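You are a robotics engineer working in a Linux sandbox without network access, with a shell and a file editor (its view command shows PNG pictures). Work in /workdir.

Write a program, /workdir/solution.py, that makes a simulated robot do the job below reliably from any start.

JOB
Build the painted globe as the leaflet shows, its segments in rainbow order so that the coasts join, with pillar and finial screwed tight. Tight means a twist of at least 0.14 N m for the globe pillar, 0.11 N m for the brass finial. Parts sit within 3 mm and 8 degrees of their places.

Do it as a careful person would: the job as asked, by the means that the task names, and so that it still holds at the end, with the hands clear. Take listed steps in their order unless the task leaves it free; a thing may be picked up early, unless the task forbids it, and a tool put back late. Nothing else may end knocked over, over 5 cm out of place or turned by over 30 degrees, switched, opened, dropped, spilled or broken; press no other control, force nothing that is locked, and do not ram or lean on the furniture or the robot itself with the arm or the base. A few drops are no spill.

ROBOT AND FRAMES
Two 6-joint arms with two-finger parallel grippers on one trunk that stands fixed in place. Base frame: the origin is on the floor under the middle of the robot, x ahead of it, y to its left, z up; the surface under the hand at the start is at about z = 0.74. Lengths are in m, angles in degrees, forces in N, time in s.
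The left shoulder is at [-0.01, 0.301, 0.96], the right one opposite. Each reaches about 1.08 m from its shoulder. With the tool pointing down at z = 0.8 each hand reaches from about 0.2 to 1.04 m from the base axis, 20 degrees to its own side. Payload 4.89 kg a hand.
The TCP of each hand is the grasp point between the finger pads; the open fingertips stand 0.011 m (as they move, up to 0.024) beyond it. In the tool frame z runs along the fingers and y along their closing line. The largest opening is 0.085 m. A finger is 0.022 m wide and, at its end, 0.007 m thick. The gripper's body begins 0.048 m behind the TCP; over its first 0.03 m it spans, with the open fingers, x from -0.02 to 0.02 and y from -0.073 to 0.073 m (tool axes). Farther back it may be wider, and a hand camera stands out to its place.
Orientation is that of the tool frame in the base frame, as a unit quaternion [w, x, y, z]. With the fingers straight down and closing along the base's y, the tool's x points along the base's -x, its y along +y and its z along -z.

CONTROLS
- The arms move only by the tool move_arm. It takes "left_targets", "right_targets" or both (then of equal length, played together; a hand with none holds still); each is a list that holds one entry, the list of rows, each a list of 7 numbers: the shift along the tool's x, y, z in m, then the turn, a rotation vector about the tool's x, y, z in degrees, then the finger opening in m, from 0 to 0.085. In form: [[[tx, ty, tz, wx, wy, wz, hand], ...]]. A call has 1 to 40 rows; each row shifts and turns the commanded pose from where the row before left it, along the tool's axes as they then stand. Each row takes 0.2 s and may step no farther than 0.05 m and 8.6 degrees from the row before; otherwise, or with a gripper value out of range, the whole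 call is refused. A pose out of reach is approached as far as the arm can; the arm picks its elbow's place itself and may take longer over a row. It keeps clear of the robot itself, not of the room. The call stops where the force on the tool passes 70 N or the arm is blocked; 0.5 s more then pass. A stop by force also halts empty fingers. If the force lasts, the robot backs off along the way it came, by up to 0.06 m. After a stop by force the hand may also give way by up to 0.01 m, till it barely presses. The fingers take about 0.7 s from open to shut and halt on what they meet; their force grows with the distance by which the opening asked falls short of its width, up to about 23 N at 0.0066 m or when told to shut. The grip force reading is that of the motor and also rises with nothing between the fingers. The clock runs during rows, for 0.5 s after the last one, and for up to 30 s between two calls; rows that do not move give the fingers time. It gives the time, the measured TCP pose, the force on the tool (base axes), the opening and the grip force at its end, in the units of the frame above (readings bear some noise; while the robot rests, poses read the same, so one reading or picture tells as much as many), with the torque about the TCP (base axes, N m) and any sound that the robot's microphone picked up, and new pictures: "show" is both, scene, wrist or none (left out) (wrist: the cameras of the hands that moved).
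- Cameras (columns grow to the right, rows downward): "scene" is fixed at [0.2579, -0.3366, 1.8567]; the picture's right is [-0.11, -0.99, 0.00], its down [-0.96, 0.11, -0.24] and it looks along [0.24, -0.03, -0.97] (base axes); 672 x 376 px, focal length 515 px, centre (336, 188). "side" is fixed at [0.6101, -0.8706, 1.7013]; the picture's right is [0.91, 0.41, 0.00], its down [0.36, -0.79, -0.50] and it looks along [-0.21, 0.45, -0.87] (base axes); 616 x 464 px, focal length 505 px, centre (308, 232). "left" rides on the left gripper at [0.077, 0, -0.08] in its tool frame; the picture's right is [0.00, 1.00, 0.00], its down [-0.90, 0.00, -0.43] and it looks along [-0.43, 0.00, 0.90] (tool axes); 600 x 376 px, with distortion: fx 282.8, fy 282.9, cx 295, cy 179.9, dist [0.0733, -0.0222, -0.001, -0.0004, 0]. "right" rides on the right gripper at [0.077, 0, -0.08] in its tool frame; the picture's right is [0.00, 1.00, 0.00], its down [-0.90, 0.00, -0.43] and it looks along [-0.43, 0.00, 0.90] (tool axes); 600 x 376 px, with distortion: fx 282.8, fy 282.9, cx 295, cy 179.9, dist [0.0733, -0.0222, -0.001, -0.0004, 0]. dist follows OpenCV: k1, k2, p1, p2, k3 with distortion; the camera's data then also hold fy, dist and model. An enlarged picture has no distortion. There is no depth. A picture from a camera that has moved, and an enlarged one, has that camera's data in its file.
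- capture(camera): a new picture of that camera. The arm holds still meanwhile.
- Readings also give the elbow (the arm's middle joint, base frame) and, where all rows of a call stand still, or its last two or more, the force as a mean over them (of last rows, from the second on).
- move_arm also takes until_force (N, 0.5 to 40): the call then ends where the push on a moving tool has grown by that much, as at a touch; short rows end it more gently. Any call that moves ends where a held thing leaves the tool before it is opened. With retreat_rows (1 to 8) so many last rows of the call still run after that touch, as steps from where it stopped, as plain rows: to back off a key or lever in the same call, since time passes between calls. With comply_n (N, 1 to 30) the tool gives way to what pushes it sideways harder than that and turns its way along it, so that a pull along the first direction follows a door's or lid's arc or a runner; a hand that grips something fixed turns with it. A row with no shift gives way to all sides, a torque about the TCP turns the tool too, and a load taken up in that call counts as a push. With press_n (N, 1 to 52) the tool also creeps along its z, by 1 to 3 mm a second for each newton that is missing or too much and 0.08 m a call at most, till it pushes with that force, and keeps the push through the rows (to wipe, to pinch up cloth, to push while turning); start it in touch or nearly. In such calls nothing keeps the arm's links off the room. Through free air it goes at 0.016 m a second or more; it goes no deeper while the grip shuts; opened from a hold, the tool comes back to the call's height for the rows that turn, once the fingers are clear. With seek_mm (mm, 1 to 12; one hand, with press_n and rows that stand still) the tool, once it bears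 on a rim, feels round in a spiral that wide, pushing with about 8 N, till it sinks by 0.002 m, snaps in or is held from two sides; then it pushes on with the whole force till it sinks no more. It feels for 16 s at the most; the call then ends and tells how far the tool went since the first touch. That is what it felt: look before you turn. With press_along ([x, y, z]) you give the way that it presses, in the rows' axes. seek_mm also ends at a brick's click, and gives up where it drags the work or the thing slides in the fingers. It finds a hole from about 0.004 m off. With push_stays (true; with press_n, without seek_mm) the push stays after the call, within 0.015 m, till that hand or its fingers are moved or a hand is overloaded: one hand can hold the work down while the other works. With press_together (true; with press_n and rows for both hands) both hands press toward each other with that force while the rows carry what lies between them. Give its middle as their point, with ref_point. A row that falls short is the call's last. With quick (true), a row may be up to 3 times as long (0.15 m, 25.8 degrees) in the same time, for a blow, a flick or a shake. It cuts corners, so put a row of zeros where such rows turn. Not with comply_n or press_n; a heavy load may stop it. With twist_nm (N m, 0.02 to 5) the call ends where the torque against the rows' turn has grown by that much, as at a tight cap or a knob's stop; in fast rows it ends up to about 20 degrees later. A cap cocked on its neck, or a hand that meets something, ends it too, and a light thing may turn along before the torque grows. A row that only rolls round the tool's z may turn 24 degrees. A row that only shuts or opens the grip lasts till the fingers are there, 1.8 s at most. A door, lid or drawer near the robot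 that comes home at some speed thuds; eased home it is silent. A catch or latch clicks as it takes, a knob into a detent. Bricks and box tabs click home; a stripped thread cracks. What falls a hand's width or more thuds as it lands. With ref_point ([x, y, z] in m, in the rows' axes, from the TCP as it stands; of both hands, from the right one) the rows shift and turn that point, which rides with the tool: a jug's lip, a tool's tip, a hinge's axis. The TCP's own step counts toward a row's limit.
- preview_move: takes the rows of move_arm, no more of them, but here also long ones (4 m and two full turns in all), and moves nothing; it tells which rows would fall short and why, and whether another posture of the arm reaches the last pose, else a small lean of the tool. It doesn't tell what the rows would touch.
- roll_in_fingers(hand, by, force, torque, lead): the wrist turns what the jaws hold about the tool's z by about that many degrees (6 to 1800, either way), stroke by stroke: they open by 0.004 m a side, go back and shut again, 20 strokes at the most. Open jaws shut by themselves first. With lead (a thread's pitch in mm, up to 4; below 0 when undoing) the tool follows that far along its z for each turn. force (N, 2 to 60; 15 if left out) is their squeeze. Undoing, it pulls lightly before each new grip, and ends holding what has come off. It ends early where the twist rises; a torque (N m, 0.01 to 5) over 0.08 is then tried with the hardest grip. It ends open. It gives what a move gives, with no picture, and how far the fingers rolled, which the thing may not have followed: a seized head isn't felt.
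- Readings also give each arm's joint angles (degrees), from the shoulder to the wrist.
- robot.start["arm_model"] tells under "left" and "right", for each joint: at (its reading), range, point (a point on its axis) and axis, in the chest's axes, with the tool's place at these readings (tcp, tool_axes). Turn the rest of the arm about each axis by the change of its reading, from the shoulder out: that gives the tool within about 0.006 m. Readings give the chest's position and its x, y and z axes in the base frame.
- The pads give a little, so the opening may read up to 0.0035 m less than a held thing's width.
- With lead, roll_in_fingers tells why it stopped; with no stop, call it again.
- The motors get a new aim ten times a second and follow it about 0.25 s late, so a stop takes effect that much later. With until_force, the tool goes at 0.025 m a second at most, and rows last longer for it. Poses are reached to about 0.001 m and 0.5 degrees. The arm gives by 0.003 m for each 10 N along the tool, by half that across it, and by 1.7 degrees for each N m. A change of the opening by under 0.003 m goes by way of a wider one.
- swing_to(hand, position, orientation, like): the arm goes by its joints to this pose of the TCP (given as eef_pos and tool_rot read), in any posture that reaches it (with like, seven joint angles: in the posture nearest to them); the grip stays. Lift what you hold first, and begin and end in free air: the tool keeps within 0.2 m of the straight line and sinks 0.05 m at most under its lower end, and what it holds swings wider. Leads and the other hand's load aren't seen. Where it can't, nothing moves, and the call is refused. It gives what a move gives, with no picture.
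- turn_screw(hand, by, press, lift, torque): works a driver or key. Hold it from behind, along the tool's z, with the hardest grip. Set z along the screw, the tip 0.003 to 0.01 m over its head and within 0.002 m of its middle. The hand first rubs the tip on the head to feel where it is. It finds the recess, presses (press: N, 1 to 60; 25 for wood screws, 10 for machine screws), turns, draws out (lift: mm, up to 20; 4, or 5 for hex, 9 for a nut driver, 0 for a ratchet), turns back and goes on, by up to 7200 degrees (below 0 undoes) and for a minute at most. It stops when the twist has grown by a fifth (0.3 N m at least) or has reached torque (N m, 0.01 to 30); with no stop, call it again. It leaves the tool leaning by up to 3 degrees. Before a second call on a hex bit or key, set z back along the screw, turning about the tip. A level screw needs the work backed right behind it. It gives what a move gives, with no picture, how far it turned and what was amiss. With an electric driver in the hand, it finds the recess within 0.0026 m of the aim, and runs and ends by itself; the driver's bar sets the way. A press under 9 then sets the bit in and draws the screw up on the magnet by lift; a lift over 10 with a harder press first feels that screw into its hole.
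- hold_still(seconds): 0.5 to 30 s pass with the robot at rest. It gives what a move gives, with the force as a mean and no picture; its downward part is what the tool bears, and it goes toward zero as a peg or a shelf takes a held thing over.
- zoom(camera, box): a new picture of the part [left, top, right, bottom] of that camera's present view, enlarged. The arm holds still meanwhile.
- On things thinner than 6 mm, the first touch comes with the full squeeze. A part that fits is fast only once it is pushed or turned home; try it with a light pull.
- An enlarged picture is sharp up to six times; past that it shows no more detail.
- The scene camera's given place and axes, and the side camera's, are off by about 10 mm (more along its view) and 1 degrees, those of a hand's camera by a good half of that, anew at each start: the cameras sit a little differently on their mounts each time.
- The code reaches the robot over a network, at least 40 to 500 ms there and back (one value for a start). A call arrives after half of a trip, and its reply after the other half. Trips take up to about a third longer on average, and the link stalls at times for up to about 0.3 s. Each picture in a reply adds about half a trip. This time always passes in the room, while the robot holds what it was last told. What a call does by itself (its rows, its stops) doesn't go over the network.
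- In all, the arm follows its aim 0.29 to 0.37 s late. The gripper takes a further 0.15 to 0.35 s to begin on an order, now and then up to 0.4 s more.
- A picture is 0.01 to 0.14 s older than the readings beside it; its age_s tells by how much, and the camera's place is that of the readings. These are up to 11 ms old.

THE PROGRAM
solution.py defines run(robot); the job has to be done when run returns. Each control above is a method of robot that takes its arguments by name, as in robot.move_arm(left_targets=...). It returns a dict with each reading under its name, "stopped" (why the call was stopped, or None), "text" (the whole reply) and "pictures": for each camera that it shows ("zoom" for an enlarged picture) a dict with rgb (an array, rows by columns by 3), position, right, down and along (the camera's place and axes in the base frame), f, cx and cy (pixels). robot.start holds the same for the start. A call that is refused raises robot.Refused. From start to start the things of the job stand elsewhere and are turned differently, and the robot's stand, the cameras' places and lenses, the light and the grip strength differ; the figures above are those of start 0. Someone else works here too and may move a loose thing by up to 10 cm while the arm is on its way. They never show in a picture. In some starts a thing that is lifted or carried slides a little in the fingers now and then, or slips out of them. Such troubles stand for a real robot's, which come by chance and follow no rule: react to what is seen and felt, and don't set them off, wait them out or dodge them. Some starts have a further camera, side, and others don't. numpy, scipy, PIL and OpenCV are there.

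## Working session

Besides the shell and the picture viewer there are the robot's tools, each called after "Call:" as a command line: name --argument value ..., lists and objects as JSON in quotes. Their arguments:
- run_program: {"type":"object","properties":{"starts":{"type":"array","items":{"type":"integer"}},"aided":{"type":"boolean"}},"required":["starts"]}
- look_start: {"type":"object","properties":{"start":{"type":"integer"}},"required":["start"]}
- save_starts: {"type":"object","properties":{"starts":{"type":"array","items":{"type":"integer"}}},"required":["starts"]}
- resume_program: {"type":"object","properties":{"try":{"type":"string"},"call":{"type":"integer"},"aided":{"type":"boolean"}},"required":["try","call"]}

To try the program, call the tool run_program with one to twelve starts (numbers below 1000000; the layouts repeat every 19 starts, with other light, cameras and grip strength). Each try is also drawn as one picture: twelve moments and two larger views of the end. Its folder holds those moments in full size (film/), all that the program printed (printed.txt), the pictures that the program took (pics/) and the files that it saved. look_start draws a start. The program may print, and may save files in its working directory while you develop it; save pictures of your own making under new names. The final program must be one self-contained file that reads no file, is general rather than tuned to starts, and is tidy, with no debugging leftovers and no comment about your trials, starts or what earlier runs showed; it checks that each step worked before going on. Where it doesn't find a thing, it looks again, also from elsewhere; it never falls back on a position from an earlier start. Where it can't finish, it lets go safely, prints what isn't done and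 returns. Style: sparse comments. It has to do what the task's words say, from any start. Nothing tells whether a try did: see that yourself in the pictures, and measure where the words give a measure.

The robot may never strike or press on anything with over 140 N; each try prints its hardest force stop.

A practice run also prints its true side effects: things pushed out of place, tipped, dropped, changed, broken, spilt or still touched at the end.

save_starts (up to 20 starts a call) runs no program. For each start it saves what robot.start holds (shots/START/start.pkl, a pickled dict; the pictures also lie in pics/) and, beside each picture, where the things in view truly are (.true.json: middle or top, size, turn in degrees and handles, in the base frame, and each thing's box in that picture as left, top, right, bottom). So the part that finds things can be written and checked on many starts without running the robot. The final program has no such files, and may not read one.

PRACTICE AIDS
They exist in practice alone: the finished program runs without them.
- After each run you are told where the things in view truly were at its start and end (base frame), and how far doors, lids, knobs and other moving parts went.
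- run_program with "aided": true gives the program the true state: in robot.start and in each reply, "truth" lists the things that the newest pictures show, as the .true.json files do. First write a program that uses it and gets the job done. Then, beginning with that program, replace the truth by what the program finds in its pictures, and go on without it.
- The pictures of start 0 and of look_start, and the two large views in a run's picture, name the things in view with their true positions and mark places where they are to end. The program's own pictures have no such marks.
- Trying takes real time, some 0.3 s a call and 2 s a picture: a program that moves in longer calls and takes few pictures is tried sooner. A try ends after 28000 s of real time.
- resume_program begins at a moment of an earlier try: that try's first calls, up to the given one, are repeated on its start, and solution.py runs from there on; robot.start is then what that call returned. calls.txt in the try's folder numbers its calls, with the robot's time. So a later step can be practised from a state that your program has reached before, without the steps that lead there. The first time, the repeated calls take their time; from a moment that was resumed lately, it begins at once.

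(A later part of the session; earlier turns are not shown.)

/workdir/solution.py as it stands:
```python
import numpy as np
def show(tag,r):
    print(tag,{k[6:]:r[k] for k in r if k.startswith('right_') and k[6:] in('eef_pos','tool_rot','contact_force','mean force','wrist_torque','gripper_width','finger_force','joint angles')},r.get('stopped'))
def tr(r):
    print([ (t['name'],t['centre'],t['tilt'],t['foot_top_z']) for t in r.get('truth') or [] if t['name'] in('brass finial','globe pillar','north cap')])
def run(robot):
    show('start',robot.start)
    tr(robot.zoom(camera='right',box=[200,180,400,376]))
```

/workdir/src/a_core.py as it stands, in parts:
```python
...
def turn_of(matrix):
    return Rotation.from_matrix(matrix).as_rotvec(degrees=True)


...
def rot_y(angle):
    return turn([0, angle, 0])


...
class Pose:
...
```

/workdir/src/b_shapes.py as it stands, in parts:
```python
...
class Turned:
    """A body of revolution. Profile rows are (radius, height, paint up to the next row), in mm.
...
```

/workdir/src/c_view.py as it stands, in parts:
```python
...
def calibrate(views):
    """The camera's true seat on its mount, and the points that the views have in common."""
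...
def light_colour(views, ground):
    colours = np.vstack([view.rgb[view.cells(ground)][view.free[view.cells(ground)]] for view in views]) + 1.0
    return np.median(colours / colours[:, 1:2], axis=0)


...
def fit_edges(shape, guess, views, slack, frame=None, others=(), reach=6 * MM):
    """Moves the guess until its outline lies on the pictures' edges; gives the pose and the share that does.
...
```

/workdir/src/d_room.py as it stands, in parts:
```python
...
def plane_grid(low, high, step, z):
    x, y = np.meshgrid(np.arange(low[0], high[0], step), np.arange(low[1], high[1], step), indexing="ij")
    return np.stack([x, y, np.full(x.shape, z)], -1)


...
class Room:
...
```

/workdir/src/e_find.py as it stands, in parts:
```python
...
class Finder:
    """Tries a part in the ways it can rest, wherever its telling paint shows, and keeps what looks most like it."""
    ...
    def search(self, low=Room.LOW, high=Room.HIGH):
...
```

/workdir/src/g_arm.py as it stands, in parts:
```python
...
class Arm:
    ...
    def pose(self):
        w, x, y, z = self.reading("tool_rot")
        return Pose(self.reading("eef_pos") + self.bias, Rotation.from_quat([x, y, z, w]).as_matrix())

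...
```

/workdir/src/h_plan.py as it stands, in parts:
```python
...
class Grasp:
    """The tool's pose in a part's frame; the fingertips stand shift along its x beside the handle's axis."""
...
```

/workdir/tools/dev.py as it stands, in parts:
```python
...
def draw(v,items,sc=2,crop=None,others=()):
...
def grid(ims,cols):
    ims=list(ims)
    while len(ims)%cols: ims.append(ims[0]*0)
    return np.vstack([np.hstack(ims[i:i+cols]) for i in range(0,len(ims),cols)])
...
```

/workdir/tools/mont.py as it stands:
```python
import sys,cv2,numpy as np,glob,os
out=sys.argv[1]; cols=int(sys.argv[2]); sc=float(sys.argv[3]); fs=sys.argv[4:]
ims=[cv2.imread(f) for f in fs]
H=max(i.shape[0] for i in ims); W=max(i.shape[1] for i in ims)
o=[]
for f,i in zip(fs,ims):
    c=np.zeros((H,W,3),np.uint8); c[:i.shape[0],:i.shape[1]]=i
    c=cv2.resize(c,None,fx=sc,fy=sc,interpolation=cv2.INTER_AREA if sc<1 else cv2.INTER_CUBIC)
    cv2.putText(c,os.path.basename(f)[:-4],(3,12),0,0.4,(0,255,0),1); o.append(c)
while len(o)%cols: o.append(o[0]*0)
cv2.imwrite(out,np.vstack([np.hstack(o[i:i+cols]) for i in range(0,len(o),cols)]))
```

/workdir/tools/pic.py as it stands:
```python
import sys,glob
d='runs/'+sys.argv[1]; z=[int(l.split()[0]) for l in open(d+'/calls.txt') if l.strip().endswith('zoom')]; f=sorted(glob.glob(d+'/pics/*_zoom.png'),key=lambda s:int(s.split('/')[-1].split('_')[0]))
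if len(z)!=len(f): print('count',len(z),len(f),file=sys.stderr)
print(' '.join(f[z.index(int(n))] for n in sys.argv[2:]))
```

```bash
cd /workdir; cp tools/final_v1.txt solution.py; cat src/c_view.py; sed -n 150,260p src/b_shapes.py
```

```text
# ---------------------------------------------------------------- pictures

# Hue and saturation, each with its spread, in light that makes the table grey.
PAINTS = dict(red=(3, 5, 0.6, 0.1), orange=(26, 3, 0.73, 0.1), yellow=(47.5, 2.5, 0.66, 0.12),
              green=(106, 14, 0.45, 0.11), teal=(176, 7, 0.57, 0.13), blue=(223, 6, 0.55, 0.12),
              purple=(266, 11, 0.46, 0.11), pink=(338, 9, 0.35, 0.08), sea=(202.5, 6, 0.43, 0.11),
              wood=(35, 3.5, 0.33, 0.085), walnut=(18, 5, 0.35, 0.1), brass=(39, 2.7, 0.7, 0.12),
              grey=(0, 1e6, 0.02, 0.055))


def paint_tables():
    hue, saturation = np.meshgrid(np.arange(361), np.linspace(0, 1, 51), indexing="ij")
    odds = {name: np.exp(-0.5 * ((wrap(hue - h) / dh) ** 2 + ((saturation - s) / ds) ** 2))
            for name, (h, dh, s, ds) in PAINTS.items()}
    return {name: (255 * table / (sum(odds.values()) + 0.001)).astype(np.uint8) for name, table in odds.items()}


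class View:
    """An undistorted picture of a hand camera."""
    TABLES = paint_tables()

    def __init__(self, picture, mount, light, opening):
        axes = Rotation.from_matrix(np.c_[picture["right"], picture["down"], picture["along"]]).as_matrix()
        self.nominal = Pose(picture["position"], axes)
        self.tool = self.nominal @ CAMERA.inv()
        self.rgb = np.ascontiguousarray(picture["rgb"])
        self.tone = np.sqrt(cv2.GaussianBlur(self.rgb.astype(np.float32), (0, 0), 0.8) + 8)
        self.f, self.centre = picture["f"], np.array([picture["cx"], picture["cy"]]) - 0.5
        self.opening = opening
        self.adjust(mount, light)

    def adjust(self, mount, light):
        self.pose = self.nominal @ mount
        balanced = (np.maximum(self.tone ** 2 - 8, 0) / light).astype(np.float32)
        hue, saturation, value = cv2.split(cv2.cvtColor(balanced, cv2.COLOR_RGB2HSV))
        # Overexposure clips red first: yellow then looks greenish, and wood pale yellow.
        glare = (self.rgb[..., 0] > 200) & (hue > 35) & (hue < 85) & (saturation > 0.09)
        pale = glare & (saturation < 0.42)
        hue[glare] = np.minimum(hue[glare], 48)
        hue[pale], saturation[pale] = PAINTS["wood"][::2]
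        self.shades = np.rint(hue).astype(np.int16), np.rint(50 * saturation).astype(np.int16)
        self.lit, self.paints = value > np.where(saturation < 0.2, 0.48, 0.2) * np.percentile(value, 70), {}
        free = np.zeros(self.rgb.shape[:2], np.uint8)
        free[1:-1, 1:-1] = 1
        for block in finger_blocks(self.opening):
            corners = block.reshape(-1, 3)
            corners = corners + 1.5 * MM * np.sign(corners - corners.mean(axis=0))
            cv2.fillConvexPoly(free, cv2.convexHull(self.project(self.tool(corners)).astype(np.int32)), 0)
        self.free = free.astype(bool)

    def paint(self, *names):
        """How likely each pixel has one of these paints, from 0 to 255."""
        if names not in self.paints:
            self.paints[names] = sum(self.TABLES[name] for name in names)[self.shades] * (self.lit & self.free)
        return self.paints[names]

    def project(self, points):
        q = self.pose.local(points)
        return self.centre + self.f * q[..., :2] / np.maximum(q[..., 2:], 0.005)

    def cells(self, points):
        """Row and column of each point; what lies outside falls on the picture's border."""
        at = np.clip(self.project(points) + 0.5, 0, np.array(self.free.shape[::-1]) - 1).astype(np.int32)
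        return at[..., 1], at[..., 0]

    def sample(self, points):
        at = self.project(points).astype(np.float32)
        return cv2.remap(self.tone, at[..., 0], at[..., 1], cv2.INTER_LINEAR, borderMode=cv2.BORDER_REPLICATE)


def calibrate(views):
    """The camera's true seat on its mount, and the points that the views have in common."""
    sift, matcher = cv2.SIFT_create(1500, contrastThreshold=0.015), cv2.BFMatcher()
    features = []
    for view in views:
        mask = cv2.erode(view.free.astype(np.uint8), np.ones((15, 15), np.uint8))
        keys, marks = sift.detectAndCompute(cv2.cvtColor(view.rgb, cv2.COLOR_RGB2GRAY), mask)
        at = (np.array([key.pt for key in keys]).reshape(-1, 2) - 0.25 - view.centre) / view.f
        features.append((np.c_[at, np.ones(len(at))], marks))
    pairs = np.array([(i, j, *features[i][0][best.queryIdx], *features[j][0][best.trainIdx])
                      for i, j in itertools.combinations(range(len(views)), 2)
                      if min(len(features[i][0]), len(features[j][0])) > 5
                      for best, second in matcher.knnMatch(features[i][1], features[j][1], k=2)
                      if best.distance < 0.7 * second.distance]).reshape(-1, 8)
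    axes, places = np.array([v.nominal.R for v in views]), np.array([v.nominal.p for v in views])
    focal = np.array([v.f for v in views])

    def meet(x, rows):
        i, j = rows[:, :2].astype(int).T
        R, p = axes @ turn(x[3:]), places + axes @ x[:3] * MM
        a, b = np.einsum("nij,nj->ni", R[i], rows[:, 2:5]), np.einsum("nij,nj->ni", R[j], rows[:, 5:])
        normal, base = np.cross(a, b), p[j] - p[i]
        size = (normal ** 2).sum(1) + 1e-12
        s, t = (np.cross(base, b) * normal).sum(1) / size, (np.cross(base, a) * normal).sum(1) / size
        miss = (base * normal).sum(1) / np.sqrt(size) / (np.hypot(s / focal[i], t / focal[j]) + 1e-9)
        return miss, (np.minimum(s, t) > 0.1) & (np.maximum(s, t) < 1) & (size > 0.02), p[i] + a * s[:, None]

    x = np.zeros(6)
    for limit in (20, 8, 3, 1, 0.7):
        miss, sound, points = meet(x, pairs)
        good = sound & (np.abs(miss) < limit)
        if good.sum() < 60:
            raise Trouble("the hand camera could not be calibrated")
        x = least_squares(lambda y: meet(y, pairs[good])[0], x, loss="cauchy", f_scale=limit / 3).x
    return Pose(x[:3] * MM, turn(x[3:])), points[good]


def light_colour(views, ground):
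    colours = np.vstack([view.rgb[view.cells(ground)][view.free[view.cells(ground)]] for view in views]) + 1.0
    return np.median(colours / colours[:, 1:2], axis=0)


# ---------------------------------------------------------------- fitting a shape's edges to pictures

def unhidden(points, eye, bodies):
    sight, span = unit(eye - points), np.linalg.norm(eye - points, axis=1)
    clear = np.ones(len(points), bool)
    for shape, pose in bodies:
        to_middle = pose(shape.middle) - points
        nearest = (to_middle * sight).sum(1)
        rows = np.flatnonzero(clear & (nearest > -shape.bound)
                              & ((to_middle ** 2).sum(1) - nearest ** 2 < shape.bound ** 2))
        start, way = pose.local(points[rows]), sight[rows] @ pose.R
        t = np.maximum(nearest[rows] - shape.bound, 1.5 * MM)
        for _ in range(16 if len(rows) else 0):
            gap = shape.distance(start + way * t[:, None])
            clear[rows[(gap < -0.2 * MM) & (t < span[rows])]] = False
            t = t + np.maximum(gap, 0.8 * MM) + 0.7 * MM
    return clear


def find_edges(view, shape, pose, others, reach):
    """For each visible point of the outline, the picture's edges within reach across it."""
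    eye = view.pose.p
    local, across = shape.outline(pose.local(eye))
    keep = view.free[view.cells(pose(local))]
    own = [(member, pose @ seat) for member, seat in shape.members] if isinstance(shape, Group) else [(shape, pose)]
    keep[keep] = unhidden(pose(local[keep]), eye, [*own, *others])
    if keep.sum() < 5:
        return None
    local, points, across = local[keep], pose(local[keep]), across[keep] @ pose.R.T
    pixel = np.linalg.norm(points - eye, axis=1) / view.f
    count = int(np.clip(reach / np.median(pixel), 3, 45)) + 2
    steps = np.arange(-count, count + 1)
    line = points[:, None] + (across * pixel[:, None])[:, None] * steps[:, None]
    sideways = (np.cross(across, unit(points - eye)) * pixel[:, None])[:, None]
    tone = sum(view.sample(line + k * sideways) for k in (-1.5, 0, 1.5)) / 3
    change = tone[:, 2:] - tone[:, :-2]
    grey = change.mean(axis=2)
    slope = np.sqrt(grey ** 2 + 3 * ((change - grey[..., None]) ** 2).sum(axis=2))
    before, here, after = slope[:, :-2], slope[:, 1:-1], slope[:, 2:]
    peak = np.where((here > before) & (here >= after) & (here > 0.12) & view.free[view.cells(line[:, 2:-2])], here, 0)
    best = np.argsort(-peak, axis=1)[:, :4]
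    fine = steps[2:-2] + np.clip((after - before) / (2 * (2 * here - before - after) + 1e-9), -0.5, 0.5)
    strength = np.take_along_axis(peak, best, 1)
    level = (points * across).sum(1)[:, None] + np.take_along_axis(fine, best, 1) * pixel[:, None]
    return local, across, level, strength / (strength + 0.35), pixel


def fit_edges(shape, guess, views, slack, frame=None, others=(), reach=6 * MM):
    """Moves the guess until its outline lies on the pictures' edges; gives the pose and the share that does.

    slack says how far it may be off along and about the frame's axes, in mm and degrees."""
    frame = frame or Pose(guess(shape.middle))
    slack = np.array(slack, float) * np.repeat([MM, np.pi / 180], 3)
    x, pose, support = np.zeros(6), guess, 0.0
    for width in np.geomspace(reach / 2, 0.25 * MM, 2 + int(np.log2(reach / MM + 1) + 0.5)):
        found = [edges for view in views if (edges := find_edges(view, shape, pose, others, 2.5 * width))]
        if not found:
            return guess, 0.0
        local, across, level, strength, pixel = stacked(found)
        blur = np.maximum(width, 0.8 * pixel)[:, None]
        for _ in range(8):
            points = pose(local)
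            miss = level - (points * across).sum(1)[:, None]
            weight = strength * np.exp(-0.5 * (miss / blur) ** 2)
            support = np.mean((weight / (strength + 0.05)).max(axis=1) > 0.3)
            weight = weight / (weight.sum(axis=1, keepdims=True) + 0.25) / (3 * blur) ** 2
            normal = across @ frame.R
            J = np.c_[normal, np.cross(frame.local(points) - x[:3] * slack[:3], normal)] * slack
            x += np.linalg.solve(J.T * weight.sum(1) @ J + np.eye(6), J.T @ (weight * miss).sum(1) - x)
            pose = frame @ Pose((x * slack)[:3], turn(np.degrees((x * slack)[3:]))) @ frame.inv() @ guess
    return pose, support


            for s in np.linspace(-0.88, 0.88, 6):
                rows.append((self._outer(z, s), unit(self._outer(z, s) - self.centre), "map"))
            for side, t in itertools.product((-1, 1), np.linspace(0.04, 0.95, 6)):
                rows.append(((1 - t) * self._inner(z, side) + t * self._outer(z, side),
                             self.flank * [1, side, 1], "wood"))
        for count, t in enumerate(np.linspace(0.08, 0.93, 6), 1):
            for s in np.linspace(-1, 1, 2 * count + 1)[1::2]:
                for z, normal, paint in ((0, -UP, "wood"), (self.TOP, UP, "own")):
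                    rows.append(((1 - t) * self._inner(z, s) + t * self._outer(z, s), normal, paint))
        for k in range(12):
            rows.append((UP * (91 + k / 2) * MM, rot_z(150 * k)[:, 0], "own"))
        return tuple(np.array(column) for column in zip(*rows))

    def distance(self, points):
        q = points - self.axis
        x, y, z = q[..., 0], np.abs(q[..., 1]), q[..., 2]
        outward = np.maximum(np.linalg.norm(points - self.centre, axis=-1) - self.SPHERE, self.INNER - x)
        flank = self.flank[0] * x + self.flank[1] * y + self.GAP
        body = np.maximum(np.maximum(outward, flank), np.maximum(-z, z - self.TOP))
        return np.minimum(body, self.knob.distance(points))

    def outline(self, eye):
        points, tangents = self.creases
        sight = eye - self.centre
        share = self.SPHERE / np.linalg.norm(sight)
        u = unit(np.cross(sight, [0.1, 0.2, 1]))
        a = np.linspace(0, 2 * np.pi, 220, endpoint=False)[:, None]
        normals = share * unit(sight) + np.sqrt(1 - share ** 2) * (np.cos(a) * u + np.sin(a) * np.cross(unit(sight), u))
        limb = self.centre + self.SPHERE * normals
        on_body = self.distance(limb) < 0.01 * MM
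        return stacked([(points, unit(np.cross(tangents, points - eye))), (limb[on_body], normals[on_body]),
                        self.knob.outline(eye)])


class Group:
    """Parts that are joined, seen as one shape."""

    def __init__(self, members):
        self.members, self.middle = members, np.zeros(3)
        self.hull = np.vstack([pose(shape.hull) for shape, pose in members])

    def outline(self, eye):
        return stacked((pose(points), across @ pose.R.T)
                       for shape, pose in self.members for points, across in [shape.outline(pose.local(eye))])


FOOT = Turned([(0, 0, "walnut"), (60, 0, "walnut"), (60, 10, "walnut"), (48, 15, "walnut"), (30, 22, "walnut"),
               (3.8, 22, "grey"), (3.8, 33, "grey"), (3, 34, "grey"), (0, 34)],
              [(60, 0), (60, 10), (30, 22), (3, 34)])
PILLAR = Turned([(0, 0, "walnut"), (21, 0, "walnut"), (21, 6, "walnut"), (14, 13, "walnut"), (14, 31, "walnut"),
                 (18, 37, "walnut"), (18, 40, "walnut"), (4, 40, "grey"), (4, 190, "grey"), (3, 190, "grey"),
                 (3, 199.3, "grey"), (2.3, 200, "grey"), (0, 200)],
                [(21, 0), (21, 6), (18, 40), (2.3, 200)], handle=(4, 45, 190))
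SOUTH = SouthCap()
SEGMENT = Segment()
NORTH = Turned([(0, 0, "wood"), *dome(-40, (57.4, 36), 1, "sea"), *dome(-40, (36, 12), 1, "grey"),
                (12, 29, "walnut"), (12, 43, "walnut"), (0, 43)],
               [(57.4, 0), (36, 20), (12, 29), (12, 43), (4.3, 43)], handle=(12, 29, 43))
FINIAL = Turned([(r, z, "brass") for r, z in ((0, 0), (9, 0), (9, 2), (12, 3), (12, 13), (4, 20), (5, 23), (3, 27),
                                              (0, 28))],
                [(12, 3), (12, 13), (5, 23)], handle=(12, 1.5, 13), step=1.2 * MM)
SHAPES = dict(foot=FOOT, pillar=PILLAR, south=SOUTH, north=NORTH, finial=FINIAL, **dict.fromkeys(RAINBOW, SEGMENT))
# Where each part sits in the finished globe, in the leaflet's order.
SEATS = dict(foot=Pose(), pillar=Pose(UP * 22 * MM), south=Pose(UP * 62 * MM),
             **{name: Pose(UP * 84 * MM, rot_z(45 * k)) @ Pose(-SEGMENT.axis) for k, name in enumerate(RAINBOW)},
             north=Pose(UP * 169 * MM), finial=Pose(UP * 212 * MM))


# ---------------------------------------------------------------- the hand

CAMERA = Pose([0.077, 0, -0.08], rot_y(-25.47) @ rot_z(90))
PICTURE, LENS_CENTRE, FOCAL = np.array([600, 376]), np.array([295, 180]), 287
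WIDE = 0.085


def finger_reach(opening):
    return -0.035 + np.sqrt(0.059 ** 2 - (opening / 2 - 0.0057) ** 2)


def finger_blocks(opening):
    """The links of both fingers, each as its eight corners in the tool frame."""
    y, t = opening / 2 / MM, finger_reach(opening) / MM
    links = [(11, (y, y + 7.5, t), (y, y + 7.5, t - 38)),
             (7.5, (y + 7, y + 13.5, t - 6.5), (y + 7, y + 13.5, t - 38)),
             (15, (y + 2, y + 15, t - 38), (y + 2, y + 15, t - 56)),
             (15, (y + 15, y + 31, t - 43), (y + 15, y + 33, t - 57)),
             (19, (0.8 * y + 3, 0.8 * y + 16, t - 60), (7, 20, -82)),
             (16, (y + 19, y + 33, t - 52), (50 + y / 6, 63 + y / 6, t - 94))]
    return [np.array([[[(x, side * across, end[2]) for x in (-half, half)] for across in end[:2]] for end in ends]) * MM
            for half, *ends in links for side in (-1, 1)]


@functools.cache
def hand_shell(opening):
    """Balls that cover the hand with a margin: centres in the tool frame, and radii."""
    balls = []
    for index, block in enumerate(finger_blocks(opening)):
        counts = [int(np.linalg.norm(np.diff(block, axis=axis), axis=-1).max() / (8 * MM)) + 2 for axis in range(3)]
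        points = ndimage.zoom(block, (*np.divide(counts, 2), 1), order=1, mode="nearest").reshape(-1, 3)
        balls += [(*point / MM, 0.8 if index < 4 else 3) for point in points]
    balls += [(0, y, -70, 26) for y in (-25, 0, 25)] + [(0, 0, z, 50) for z in range(-110, -280, -20)]
    balls += [(-40, 0, -95, 29), (-40, 0, -112, 29), (82, 0, -100, 36), (52, 0, -125, 20)]
    return np.array(balls)[:, :3] * MM, np.array(balls)[:, 3] * MM
```

```bash
cd /workdir; export OMP_NUM_THREADS=1 OPENBLAS_NUM_THREADS=1; cat >> tools/dev.py <<'E'
class Run2(Run):
    def __init__(s,d):
        s.d=d='runs/'+d; z=[int(l.split()[0]) for l in open(d+'/calls.txt') if l.strip().endswith('zoom')]
        s.f=dict(zip(z,sorted(glob.glob(d+'/pics/*_zoom.png'),key=lambda s:int(s.split('/')[-1].split('_')[0])))); s.z=z
        s.mount,s.light=Pose(),np.ones(3); V=[s.view(n) for n in z[2:20]]
        s.mount=calibrate(V)[0]; s.light=light_colour(V,plane_grid((.35,-.65),(.7,.2),.01,.74))
E
cat > tools/t20.py <<'E'
exec(open('/workdir/tools/dev.py').read())
r=Run2('027_start109'); print(r.mount.p*1000,turn_of(r.mount.R))
ims=[]
for n in (898,904,905,913,914,926): v=r.view(n,.0235); print(n,v.tool.p*1000,180-v.tool.tilt,v.tool.R[2])
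v0=r.view(898,.038); lean=10*np.sign(v0.tool.R[2,0])
for lean in (10,-10):
    g=Grasp(FINIAL,0,lean,-np.sign(lean)*7*MM,FINIAL.level,14*MM); print(lean,g.pose.R[2],g.contact)
    if np.sign(g.pose.R[2,0])==np.sign(v0.tool.R[2,0]): ih=g.pose.inv()
for n in (904,913):
    view=r.view(n,.0235); shape=FINIAL
    pads, best = view.tool @ Pose(UP * 0.017), (view.tool @ ih, 0.0)
    ims.append(draw(view,[(FINIAL,best[0])],2,(460,560)))
    slack = [2.5, 0.4, 5, 0.7, 4, 4]
    for drop, swing in ((0, 0), (4, 0), (0, 8), (0, -8), (8, 0), (2, 18), (2, -18), (16, 0)):
        guess = pads @ Pose(UP * drop * MM, rot_y(swing)) @ pads.inv() @ view.tool @ ih
        fit = fit_edges(shape, guess, [view], slack, pads)
        best = max(best, fit, key=lambda found: found[1])
        d = pads.inv() @ fit[0] @ ih.inv() @ view.tool.inv() @ pads; print(drop,swing,d.p*1000,turn_of(d.R),fit[1])
        if best[1] > 0.78: break
    best = fit_edges(shape, best[0], [view], slack, pads, reach=2 * MM)
    d = pads.inv() @ best[0] @ ih.inv() @ view.tool.inv() @ pads; print('=>',d.p*1000,turn_of(d.R),best[1],best[0].p*1000,(view.tool@ih).p*1000)
    ims.append(draw(view,[(FINIAL,best[0])],2,(460,560))); ih=view.tool.inv()@best[0]
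cv2.imwrite('o.png',grid(ims,4))
E
python tools/t20.py; grep -h -A1 "in hand finial" runs/02[0-6]*/log.txt | grep -v '^--' | paste - - | cut -c1-190 | tail -50
```

```text
[ 0.29 -5.95 -0.2 ] [ 0.61 -0.33  0.47]
898 [ 608.51 -405.89  804.81] 9.75723898547983 [-0.17  0.   -0.99]
904 [ 539.38 -299.58 1010.21] 9.757723121402421 [-0.17  0.   -0.99]
905 [ 539.38 -299.58 1010.21] 9.759946551758986 [-0.17  0.   -0.99]
913 [ 535.32 -304.22 1009.11] 12.59557450592959 [-0.22 -0.   -0.98]
914 [ 535.34 -304.22 1009.12] 12.59698560233096 [-0.22 -0.   -0.98]
926 [ 536.69 -304.73  990.38] 14.713705745347198 [-0.25  0.01 -0.97]
10 [ 0.17  0.   -0.98] 0.006500000000000001
-10 [-0.17  0.   -0.98] 0.006500000000000001
0 0 [-1.46 -0.05  0.84] [-0.1   0.91  0.08] 0.9181818181818182
=> [-1.97 -0.06  1.9 ] [-0.07  2.1  -0.4 ] 0.875 [ 539.08 -300.72  980.19] [ 538.39 -302.42  981.51]
0 0 [-0.64 -0.04  1.62] [ 0.05  2.65 -0.75] 0.9043478260869565
=> [-0.9  -0.06  1.92] [ 0.13  2.59 -1.38] 0.9224137931034483 [ 536.07 -303.41  977.57] [ 535.61 -303.99  979.08]
[617 1248s] in hand finial [-1.45  0.3   1.56] [ 0.09 -1.66 -0.83] 0.99 (0, 0)	      vs truth [ 0.6  2.2 -2.2] yaw -0.0 tilt 1.7 0 [0.98, 1.008]
[640 1160s] in hand finial [-1.28 -0.16  1.76] [-0.01 -1.6  -0.35] 1.0 (0, 0)	      vs truth [ 1.7 -0.3 -2.8] yaw 0.0 tilt 1.7 0 [0.98, 1.008]
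[750 1503s] in hand finial [-1.69  0.15  1.46] [ 0.16 -2.11 -0.3 ] 0.96 (0, 0)	      vs truth [ 2.8 -1.6 -2.4] yaw 0.0 tilt 2.1 0 [0.979, 1.007]
[764 1525s] in hand finial [-0.14  0.03  0.15] [ 0.13 -0.02 -0.14] 0.96 (0, 0)	      vs truth [ 2.2 -2.1 -2.6] yaw -0.0 tilt 0.4 2 [0.983, 1.012]
[645 1252s] in hand finial [-1.64  0.21  1.59] [-0.22 -1.67 -0.29] 0.86 (0, 0)	      vs truth [-0.  -1.  -1.4] yaw -0.0 tilt 1.7 1 [0.981, 1.01]
[659 1272s] in hand finial [-0.14  0.05  0.19] [-0.14  0.01 -0.25] 0.89 (0, 0)	      vs truth [ 0.1 -0.6 -2.3] yaw -0.0 tilt 0.3 2 [0.982, 1.011]
[672 1290s] in hand finial [ 0.05 -0.02 -0.08] [-0.17  0.06 -0.14] 0.86 (0, 0)	      vs truth [-0.1 -0.9 -2.1] yaw 0.0 tilt 0.5 2 [0.982, 1.011]
[682 1306s] in hand finial [ 0.12  0.   -0.14] [-0.07 -0.23 -0.04] 0.85 (0, 0)	      vs truth [ 0.2 -1.3 -2.2] yaw 0.0 tilt 0.4 1 [0.983, 1.012]
[696 1326s] in hand finial [-0.07  0.02  0.07] [ 0.03 -0.27 -0.  ] 0.89 (0, 0)	      vs truth [ 0.7 -0.8 -2.2] yaw -0.0 tilt 0.6 1 [0.985, 1.013]
[706 1340s] in hand finial [-0.   -0.01  0.06] [-0.1   0.17 -0.06] 0.94 (0, 0)	      vs truth [-0. -1. -2.] yaw -0.0 tilt 0.0 2 [0.983, 1.012]
[619 1041s] in hand finial [-4.05  0.24  4.37] [ 0.07 -1.34  0.73] 0.81 (0, 0)	      vs truth [ 3.1 -4.3 -2.3] yaw -0.0 tilt 1.3 0 [0.77, 0.798]
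[645 1090s] in hand finial [-1.95  0.28  2.34] [-0.04 -2.15 -0.54] 0.87 (0, 0)	      vs truth [ 0.5 -1.1 -2. ] yaw -0.0 tilt 2.0 0 [0.981, 1.009]
[740 1278s] in hand finial [-0.26  0.16 -0.01] [ 0.09 -0.08  0.07] 0.98 (0, 0)	      vs truth [ 1.3 -1.6  0.2] yaw -0.0 tilt 0.2 0 [0.98, 1.008]
[619 1074s] in hand finial [-0.47 -0.18  0.45] [-0.03  0.   -0.12] 0.95 (0, 0)	      vs truth [ 0.4 -0.9 -0.4] yaw 0.0 tilt 0.2 0 [0.977, 1.005]
[624 1067s] in hand finial [-0.16 -0.08  0.16] [-0.19 -0.09  0.16] 0.98 (0, 0)	      vs truth [-0.8 -0.7  0. ] yaw 0.0 tilt 0.3 1 [0.98, 1.008]
[641 1221s] in hand finial [-0.73 -0.05 -0.07] [-0.21  0.15 -0.03] 0.97 (0, 0)	      vs truth [-0.4  1.1 -0.2] yaw -0.0 tilt 0.2 0 [0.981, 1.009]
[661 1360s] in hand finial [-0.61 -0.06 -0.24] [ 0.03 -0.01  0.13] 0.94 (0, 0)	      vs truth [-0.3 -0.9  0.3] yaw -0.0 tilt 0.0 0 [0.98, 1.008]
[670 1373s] in hand finial [ 0.27 -0.01 -0.3 ] [ 0.03 -0.2   0.06] 0.93 (0, 0)	      vs truth [-0.5 -0.   0.3] yaw -0.0 tilt 0.2 0 [0.981, 1.009]
[685 1202s] in hand finial [-0.49 -0.01 -0.1 ] [ 0.08  0.33 -0.01] 0.98 (0, 0)	      vs truth [-0.  -0.4 -0.2] yaw 0.0 tilt 0.3 1 [0.98, 1.008]
[1041 1822s] in hand finial [-0.46 -0.03  0.34] [ 0.12 -0.32  0.06] 0.95 (0, 0)	      vs truth [-0.7 -0.7 -0.5] yaw -0.0 tilt 0.3 0 [0.98, 1.008]
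[672 1146s] in hand finial [-0.54  0.01  0.05] [-0.01 -0.44 -0.16] 1.0 (0, 0)	      vs truth [ 0.   1.1 -0.6] yaw 0.0 tilt 0.1 0 [0.979, 1.008]
[765 1460s] in hand finial [-0.46 -0.02  0.28] [-0.21 -0.21 -0.08] 0.92 (0, 0)	      vs truth [-0.1 -0.9  0.1] yaw 0.0 tilt 0.3 0 [0.979, 1.007]
[1097 2051s] in hand finial [-0.25  0.09  0.25] [-0.04  0.24 -0.08] 0.98 (0, 0)	      vs truth [ 0.7  0.3 -0. ] yaw -0.0 tilt 0.1 0 [0.979, 1.007]
[848 1755s] in hand finial [ 0.02 -0.03  0.02] [-0.08  0.38 -1.08] 0.97 (0, 0)	      vs truth [-0.4 -0.1 -0. ] yaw 0.0 tilt 0.6 1 [0.979, 1.007]
[1278 2450s] in hand finial [-0.58 -0.09  0.49] [-0.01 -0.34 -0.36] 0.97 (0, 0)	      vs truth [-0.7  1.3 -0.4] yaw -0.0 tilt 0.4 0 [0.981, 1.009]
[727 1372s] in hand finial [-0.48  0.08  0.38] [-0.06 -0.1  -0.23] 0.93 (0, 0)	      vs truth [-0.4 -0.7  0.1] yaw 0.0 tilt 0.1 0 [0.98, 1.008]
[693 1335s] in hand finial [-0.14  0.06 -0.2 ] [0.23 0.38 0.17] 0.98 (0, 0)	      vs truth [1.1 0.9 0.1] yaw -0.0 tilt 0.4 0 [0.98, 1.008]
[1025 1727s] in hand finial [-0.09  0.2   0.52] [ 0.08 -0.11  0.35] 0.96 (0, 0)	      vs truth [-0.2  0.1 -0.3] yaw -0.0 tilt 0.2 0 [0.978, 1.006]
[1323 2455s] in hand finial [-0.28 -0.11 -0.22] [-0.08  0.07  0.9 ] 1.0 (0, 0)	      vs truth [-0.9 -0.7  0.5] yaw -0.0 tilt 0.3 0 [0.977, 1.005]
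[713 1498s] in hand finial [-0.8  -0.09  0.19] [-0.09 -0.3   0.37] 1.0 (0, 0)	      vs truth [ 1.7  1.  -0.5] yaw -0.0 tilt 0.2 0 [0.98, 1.008]
[720 1477s] in hand finial [-0.04  0.15 -0.21] [ 0.05  0.24 -0.36] 0.99 (0, 0)	      vs truth [0.8 0.6 0.5] yaw 0.0 tilt 0.2 0 [0.979, 1.007]
[607 1194s] in hand finial [-0.59 -0.28  1.75] [-0.13  3.46 -0.21] 0.95 (0, 0)	      vs truth [ 0.9 -0.2 -1.2] yaw -0.0 tilt 3.5 0 [0.979, 1.007]
```

View /workdir/o.png

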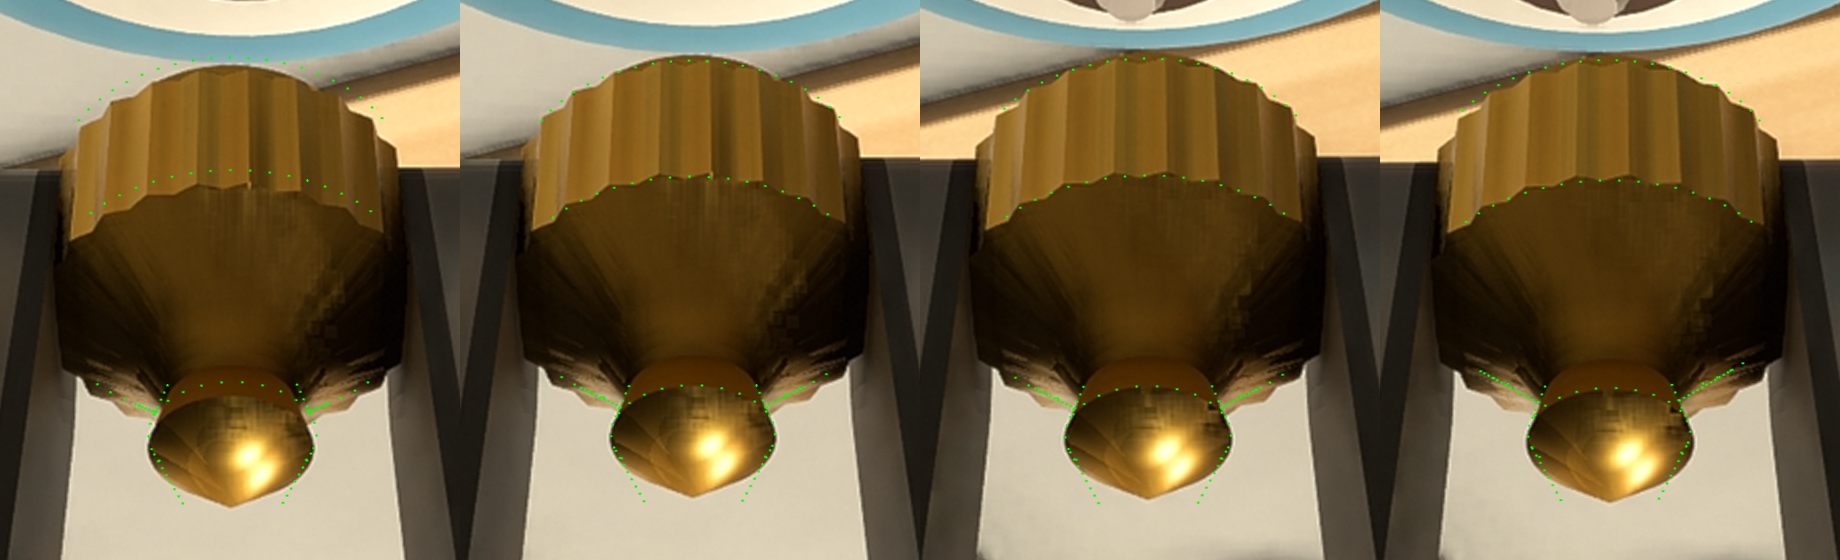

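```bash
cd /workdir; awk 'NR>=1019' runs/027_start109/calls.txt | awk '{if($4=="zoom" && pp=="preview_move") printf "%s ",$1; pp=p; p=$4}'; echo; python tools/mont.py o.png 6 0.45 $(python tools/pic.py 027_start109 $(awk 'NR>=1019' runs/027_start109/calls.txt | awk '{if($4=="zoom" && pp=="preview_move") print $1; pp=p; p=$4}' | sed -n '1,6p;10,15p;19,21p;46,66p'))
```

```text
1021 1028 1035 1038 1041 1044 1047 1050 1053 1093 1096 1099 1102 1109 1112 1115 1118 1121 1161 1164 1167 1170 1173 1180 1183 1186 1189 1229 1232 1235 1238 1245 1248 1251 1254 1257 1297 1300 1303 1306 1313 1316 1319 1322 1325 1328 1331 1334 1338 1344 1353 1356 1359 1399 1406 1414 1417 1420 1423 1426 1429 1432 1435 1438 1441 
```

View /workdir/o.png

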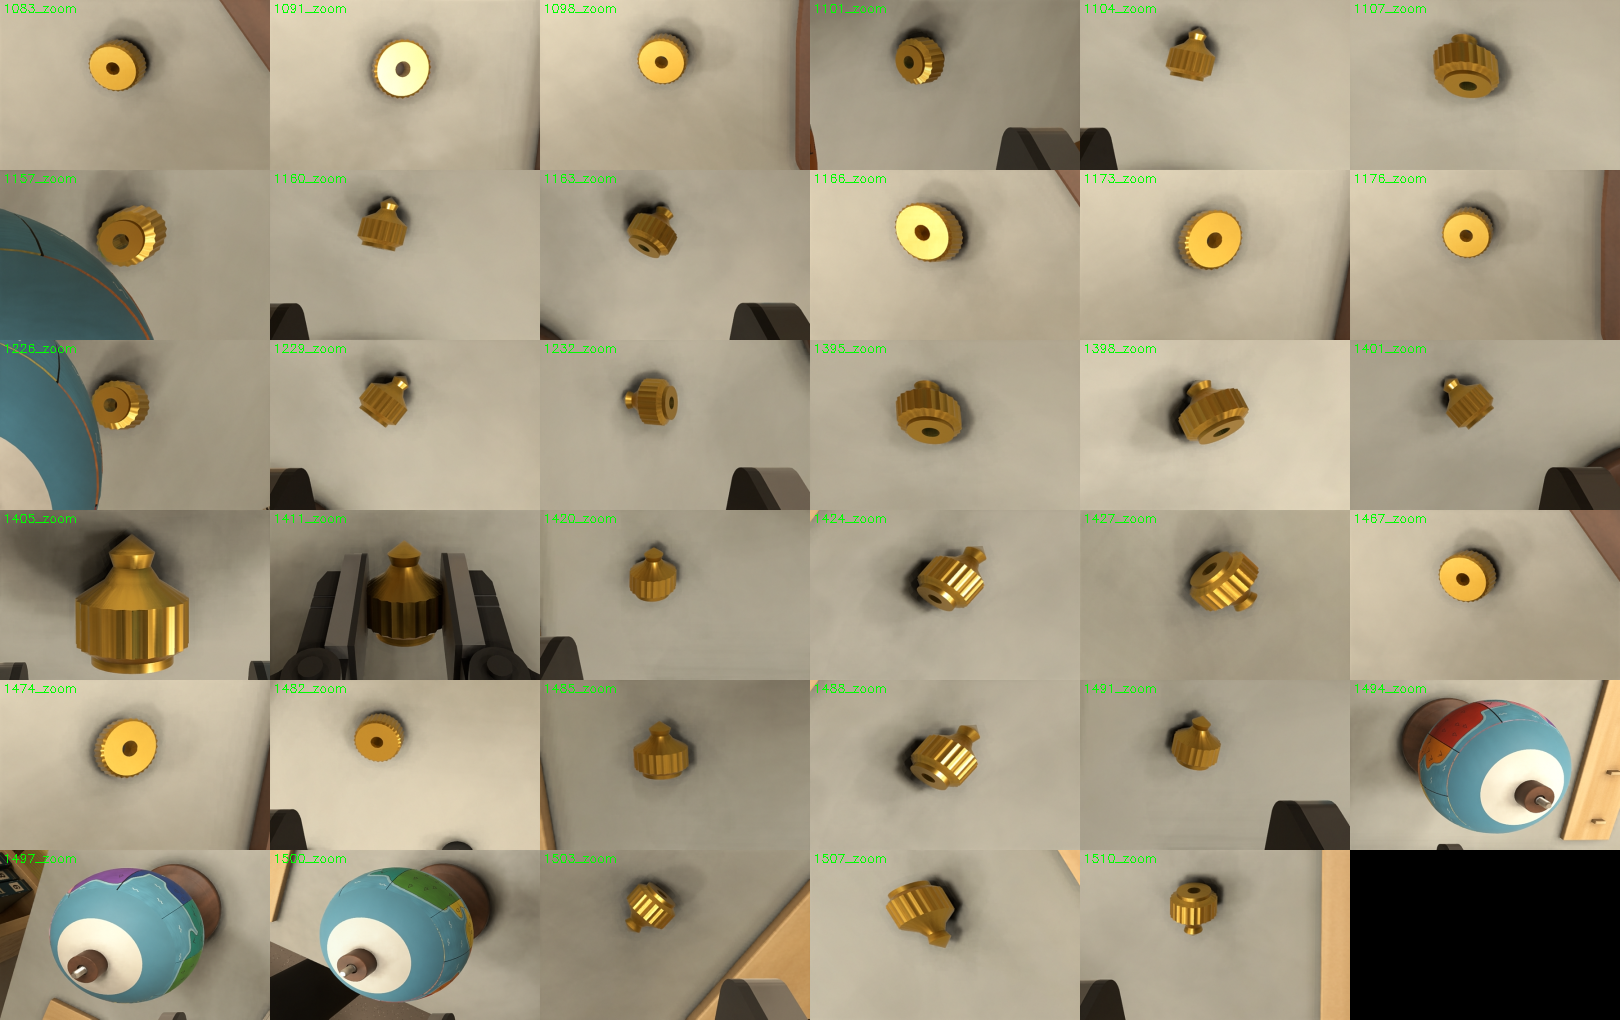

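```bash
cd /workdir; sed -n 1,75p src/b_shapes.py; python tools/mont.py o.png 2 1.6 runs/027_start109/pics/{1405,1411}_zoom.png
```

```text
# ---------------------------------------------------------------- shapes
# Each part has its origin in its bottom plane, on the axis of the cylinder by which it is held.

def along(corners, step):
    """Evenly spread points on a polyline, and the line's direction at each."""
    corners = np.array(corners, float)
    legs = np.diff(corners, axis=0)
    ends = np.r_[0, np.cumsum(np.linalg.norm(legs, axis=1))]
    count = max(1, round(ends[-1] / step))
    at = (np.arange(count) + 0.5) * ends[-1] / count
    leg = np.searchsorted(ends, at) - 1
    return corners[leg] + unit(legs[leg]) * (at - ends[leg])[:, None], unit(legs[leg])


def arc(radius, z, start=0, end=360):
    a = np.radians(np.linspace(start, end, 91))
    return np.c_[radius * np.cos(a), radius * np.sin(a), np.full(len(a), z)]


def stacked(pairs):
    return tuple(np.concatenate(column) for column in zip(*pairs))


def box_distance(points, half):
    q = np.abs(points) - half
    return np.linalg.norm(np.maximum(q, 0), axis=-1) + np.minimum(q.max(axis=-1), 0)


class Turned:
    """A body of revolution. Profile rows are (radius, height, paint up to the next row), in mm.

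    The handle is (radius, bottom, top); from above, the fingers go down it by the depth at most."""
    period = 0
    CELL, BORDER = 0.25 * MM, 6 * MM

    def __init__(self, profile, rims, handle=(0, 0, 0), depth=40, step=2 * MM):
        self.profile = np.array([row[:2] for row in profile]) * MM
        self.radius, self.height = self.profile.max(axis=0)
        self.middle = UP * self.height / 2
        self.bound = np.hypot(self.radius, self.height / 2)
        self.handle, self.level = np.array(handle) * MM, max(handle[1], handle[2] - depth) * MM
        self.creases = stacked(along(arc(r * MM, z * MM), step) for r, z in rims)
        self.meridian = along(self.profile, step / 2)
        self.skin = self._skin([row[2] for row in profile[:-1]])
        self.hull = np.vstack([self.creases[0][::3], self.skin[0][::3]])
        self.field = self._field()

    def _skin(self, paints):
        rings = 2 * np.pi * (self.profile[1:, 0] + self.profile[:-1, 0]) / 2
        areas = rings * np.linalg.norm(np.diff(self.profile, axis=0), axis=1)
        share = (np.arange(300) + 0.5) / 300 * areas.sum()
        band = np.searchsorted(np.cumsum(areas), share)
        t = 1 - (np.cumsum(areas)[band] - share) / areas[band]
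        a, b = self.profile[band], self.profile[band + 1]
        (r, z), (dr, dz) = (a + t[:, None] * (b - a)).T, unit(b - a).T
        c, s = np.cos(2.39996 * np.arange(300)), np.sin(2.39996 * np.arange(300))
        return np.c_[r * c, r * s, z], np.c_[dz * c, dz * s, -dr], np.array(paints, dtype="U8")[band]

    def _field(self):
        r, z = np.meshgrid(np.arange(0, self.radius + self.BORDER, self.CELL),
                           np.arange(-self.BORDER, self.height + self.BORDER, self.CELL), indexing="ij")
        nearest, inside = np.full(r.shape, np.inf), np.zeros(r.shape, bool)
        for (r0, z0), (dr, dz) in zip(self.profile, np.diff(self.profile, axis=0)):
            t = np.clip(((r - r0) * dr + (z - z0) * dz) / (dr * dr + dz * dz), 0, 1)
            nearest = np.minimum(nearest, np.hypot(r - r0 - t * dr, z - z0 - t * dz))
            if dz:
                inside ^= ((z0 > z) != (z0 + dz > z)) & (r < r0 + (z - z0) * dr / dz)
        return np.where(inside, -nearest, nearest)

    def distance(self, points):
        at = np.stack([np.hypot(points[..., 0], points[..., 1]), points[..., 2] + self.BORDER], -1) / self.CELL
        within = np.clip(at, 0, np.array(self.field.shape) - 1)
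        cell = np.rint(within).astype(int)
        return self.field[cell[..., 0], cell[..., 1]] + np.linalg.norm(at - within, axis=-1) * self.CELL
```

View /workdir/o.png

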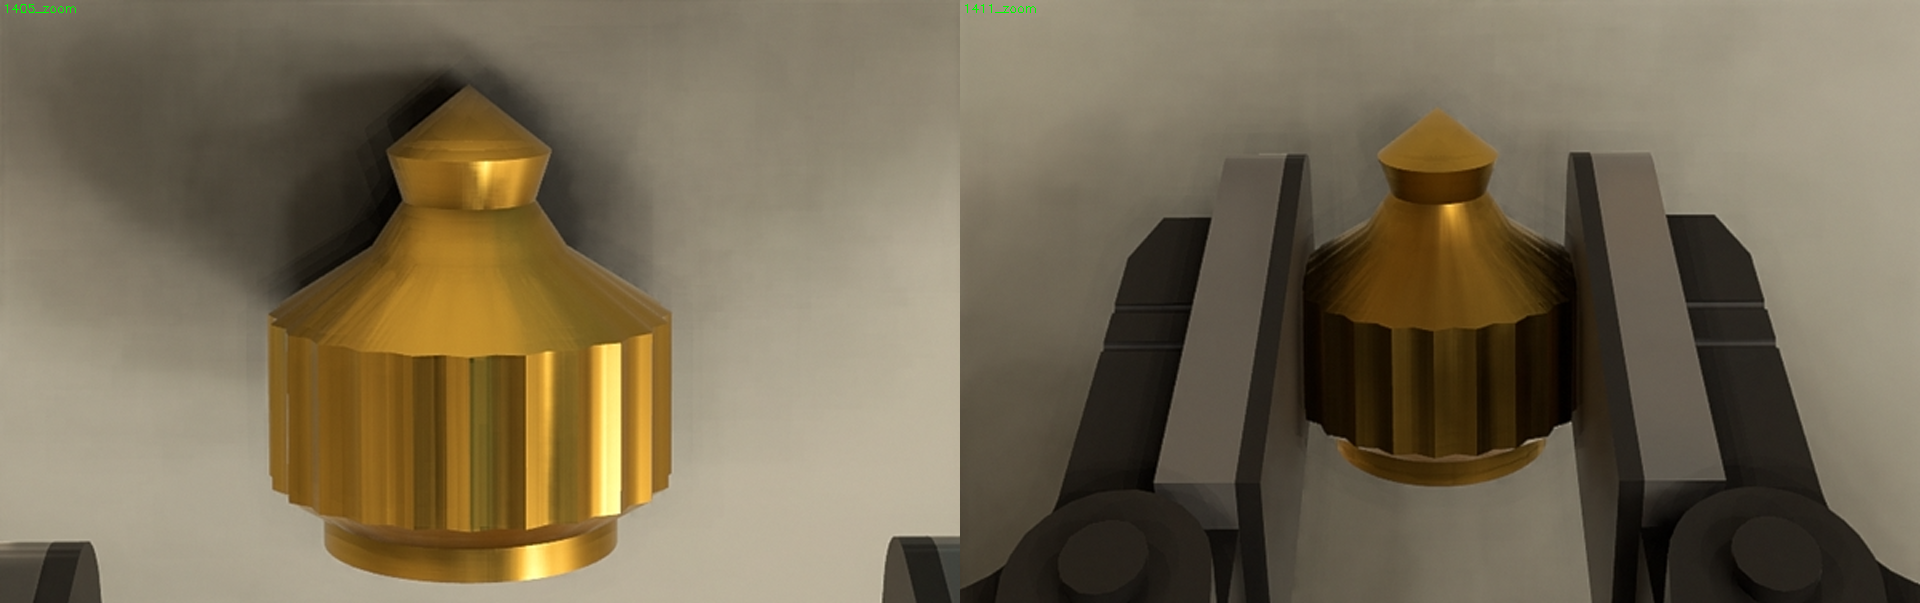

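```bash
cd /workdir; export OMP_NUM_THREADS=1 OPENBLAS_NUM_THREADS=1; sed -n 75,92p src/b_shapes.py; cat > tools/t21.py <<'E'
exec(open('/workdir/tools/dev.py').read())
r=Run2('027_start109')
n=[k for k,f in r.f.items() if f.endswith('1405_zoom.png')][0]; v=r.view(n,.04)
# hand-picked silhouette corners (left,right) in the 1.6x picture
pts=np.array([[324,543,617,541],[324,519,617,517],[269,478,671,478],[269,316,671,316],[373,245,567,245],[402,201,536,201],[386,151,552,151],[468,85,468,85]])/1.6-.5+.5/1.6
V=[r.view(m) for m in (1038,1041,1044,1047,1050,1053,1093,1096,1099,1115,1118,1121,1161,1164,1167,1316,1319,1322,1325,1328,1331,1334)]
room=Room(.74,[r.view(m) for m in r.z[2:20]],[]); 
def mk(k0=4,k1=14,z2=18,z3=21,z4=24,rk=12,rims=None):
    return Turned([(a,z,"brass") for a,z in ((0,0),(9,0),(9,2),(rk,k0),(rk,k1),(6,z2),(4,z3),(5,z4),(0,28))],rims or [(9,0),(rk,k0),(rk,k1),(5,z4)],handle=(12,1.5,14),step=1.2*MM)
F=Finder('finial',room,V[:6]); f=F.search(np.array([.35,-.5]),np.array([.5,-.3])); print([(p.p,p.tilt,q) for p,q in f])
S=mk(); pose=f[0][0]
for i in range(3): pose,s=fit_edges(S,pose,V+[v],[6,6,6,8,8,8],reach=4*MM); print(pose.p*1000,pose.tilt,s)
def score(S):
    p,s=fit_edges(S,pose,V+[v],[6,6,6,8,8,8],reach=1.5*MM); return round(s,3)
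for k,vals in dict(k0=(3,3.5,4,4.5),k1=(13,13.5,14,14.5),z2=(17,17.5,18,18.5,19),z3=(20,20.5,21,21.5),z4=(23,23.5,24,24.5),rk=(11.4,11.6,11.8,12,12.2)).items(): print(k,[(x,score(mk(**{k:x}))) for x in vals])
p1,s=fit_edges(S,pose,[v],[2,2,2,3,3,3],reach=2*MM)
cv2.imwrite('o.png',np.hstack([draw(v,[(S,p1)],2,(600,720)),grid([draw(w,[(S,pose)],2,(360,360)) for w in V[:6]],3)]))
E
python tools/t21.py
```

```text
    def outline(self, eye):
        """Points of the edges seen from the eye, each with the direction across its edge."""
        points, tangents = self.creases
        found = [(points, unit(np.cross(tangents, points - eye)))]
        (r, z), (dr, dz) = self.meridian[0].T, self.meridian[1].T
        cosine = (r * dz + dr * (eye[2] - z)) / (dz * np.hypot(eye[0], eye[1]) + 1e-12)
        ok = (np.abs(cosine) < 1) & (dz > 0)
        for side in (-1, 1):
            a = np.arctan2(eye[1], eye[0]) + side * np.arccos(cosine[ok])
            found.append((np.c_[r[ok] * np.cos(a), r[ok] * np.sin(a), z[ok]],
                          np.c_[dz[ok] * np.cos(a), dz[ok] * np.sin(a), -dr[ok]]))
        return stacked(found)


def dome(centre, radii, side, paint):
    return [(r, centre + side * np.sqrt(70 ** 2 - r * r), paint) for r in np.linspace(*radii, 9)[:-1]]

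[(array([ 0.45, -0.42,  0.74]), np.float64(1.2442975692276363), np.float64(0.23161512813957755)), (array([ 0.46, -0.42,  0.75]), np.float64(93.48253587674414), np.float64(0.19471419847933386)), (array([ 0.45, -0.43,  0.75]), np.float64(120.91719063010737), np.float64(0.18663115805773775))]
[ 451.7  -419.11  737.19] 3.446010140242777 0.41168289290681503
[ 451.69 -419.41  735.56] 3.986303434194246 0.4215618521078093
[ 450.84 -419.43  734.75] 3.63216935320631 0.4287193648602002
k0 [(3, np.float64(0.466)), (3.5, np.float64(0.475)), (4, np.float64(0.474)), (4.5, np.float64(0.461))]
k1 [(13, np.float64(0.469)), (13.5, np.float64(0.465)), (14, np.float64(0.474)), (14.5, np.float64(0.471))]
z2 [(17, np.float64(0.473)), (17.5, np.float64(0.475)), (18, np.float64(0.474)), (18.5, np.float64(0.472)), (19, np.float64(0.47))]
z3 [(20, np.float64(0.474)), (20.5, np.float64(0.472)), (21, np.float64(0.474)), (21.5, np.float64(0.465))]
z4 [(23, np.float64(0.457)), (23.5, np.float64(0.473)), (24, np.float64(0.474)), (24.5, np.float64(0.469))]
rk [(11.4, np.float64(0.417)), (11.6, np.float64(0.429)), (11.8, np.float64(0.456)), (12, np.float64(0.474)), (12.2, np.float64(0.473))]
```

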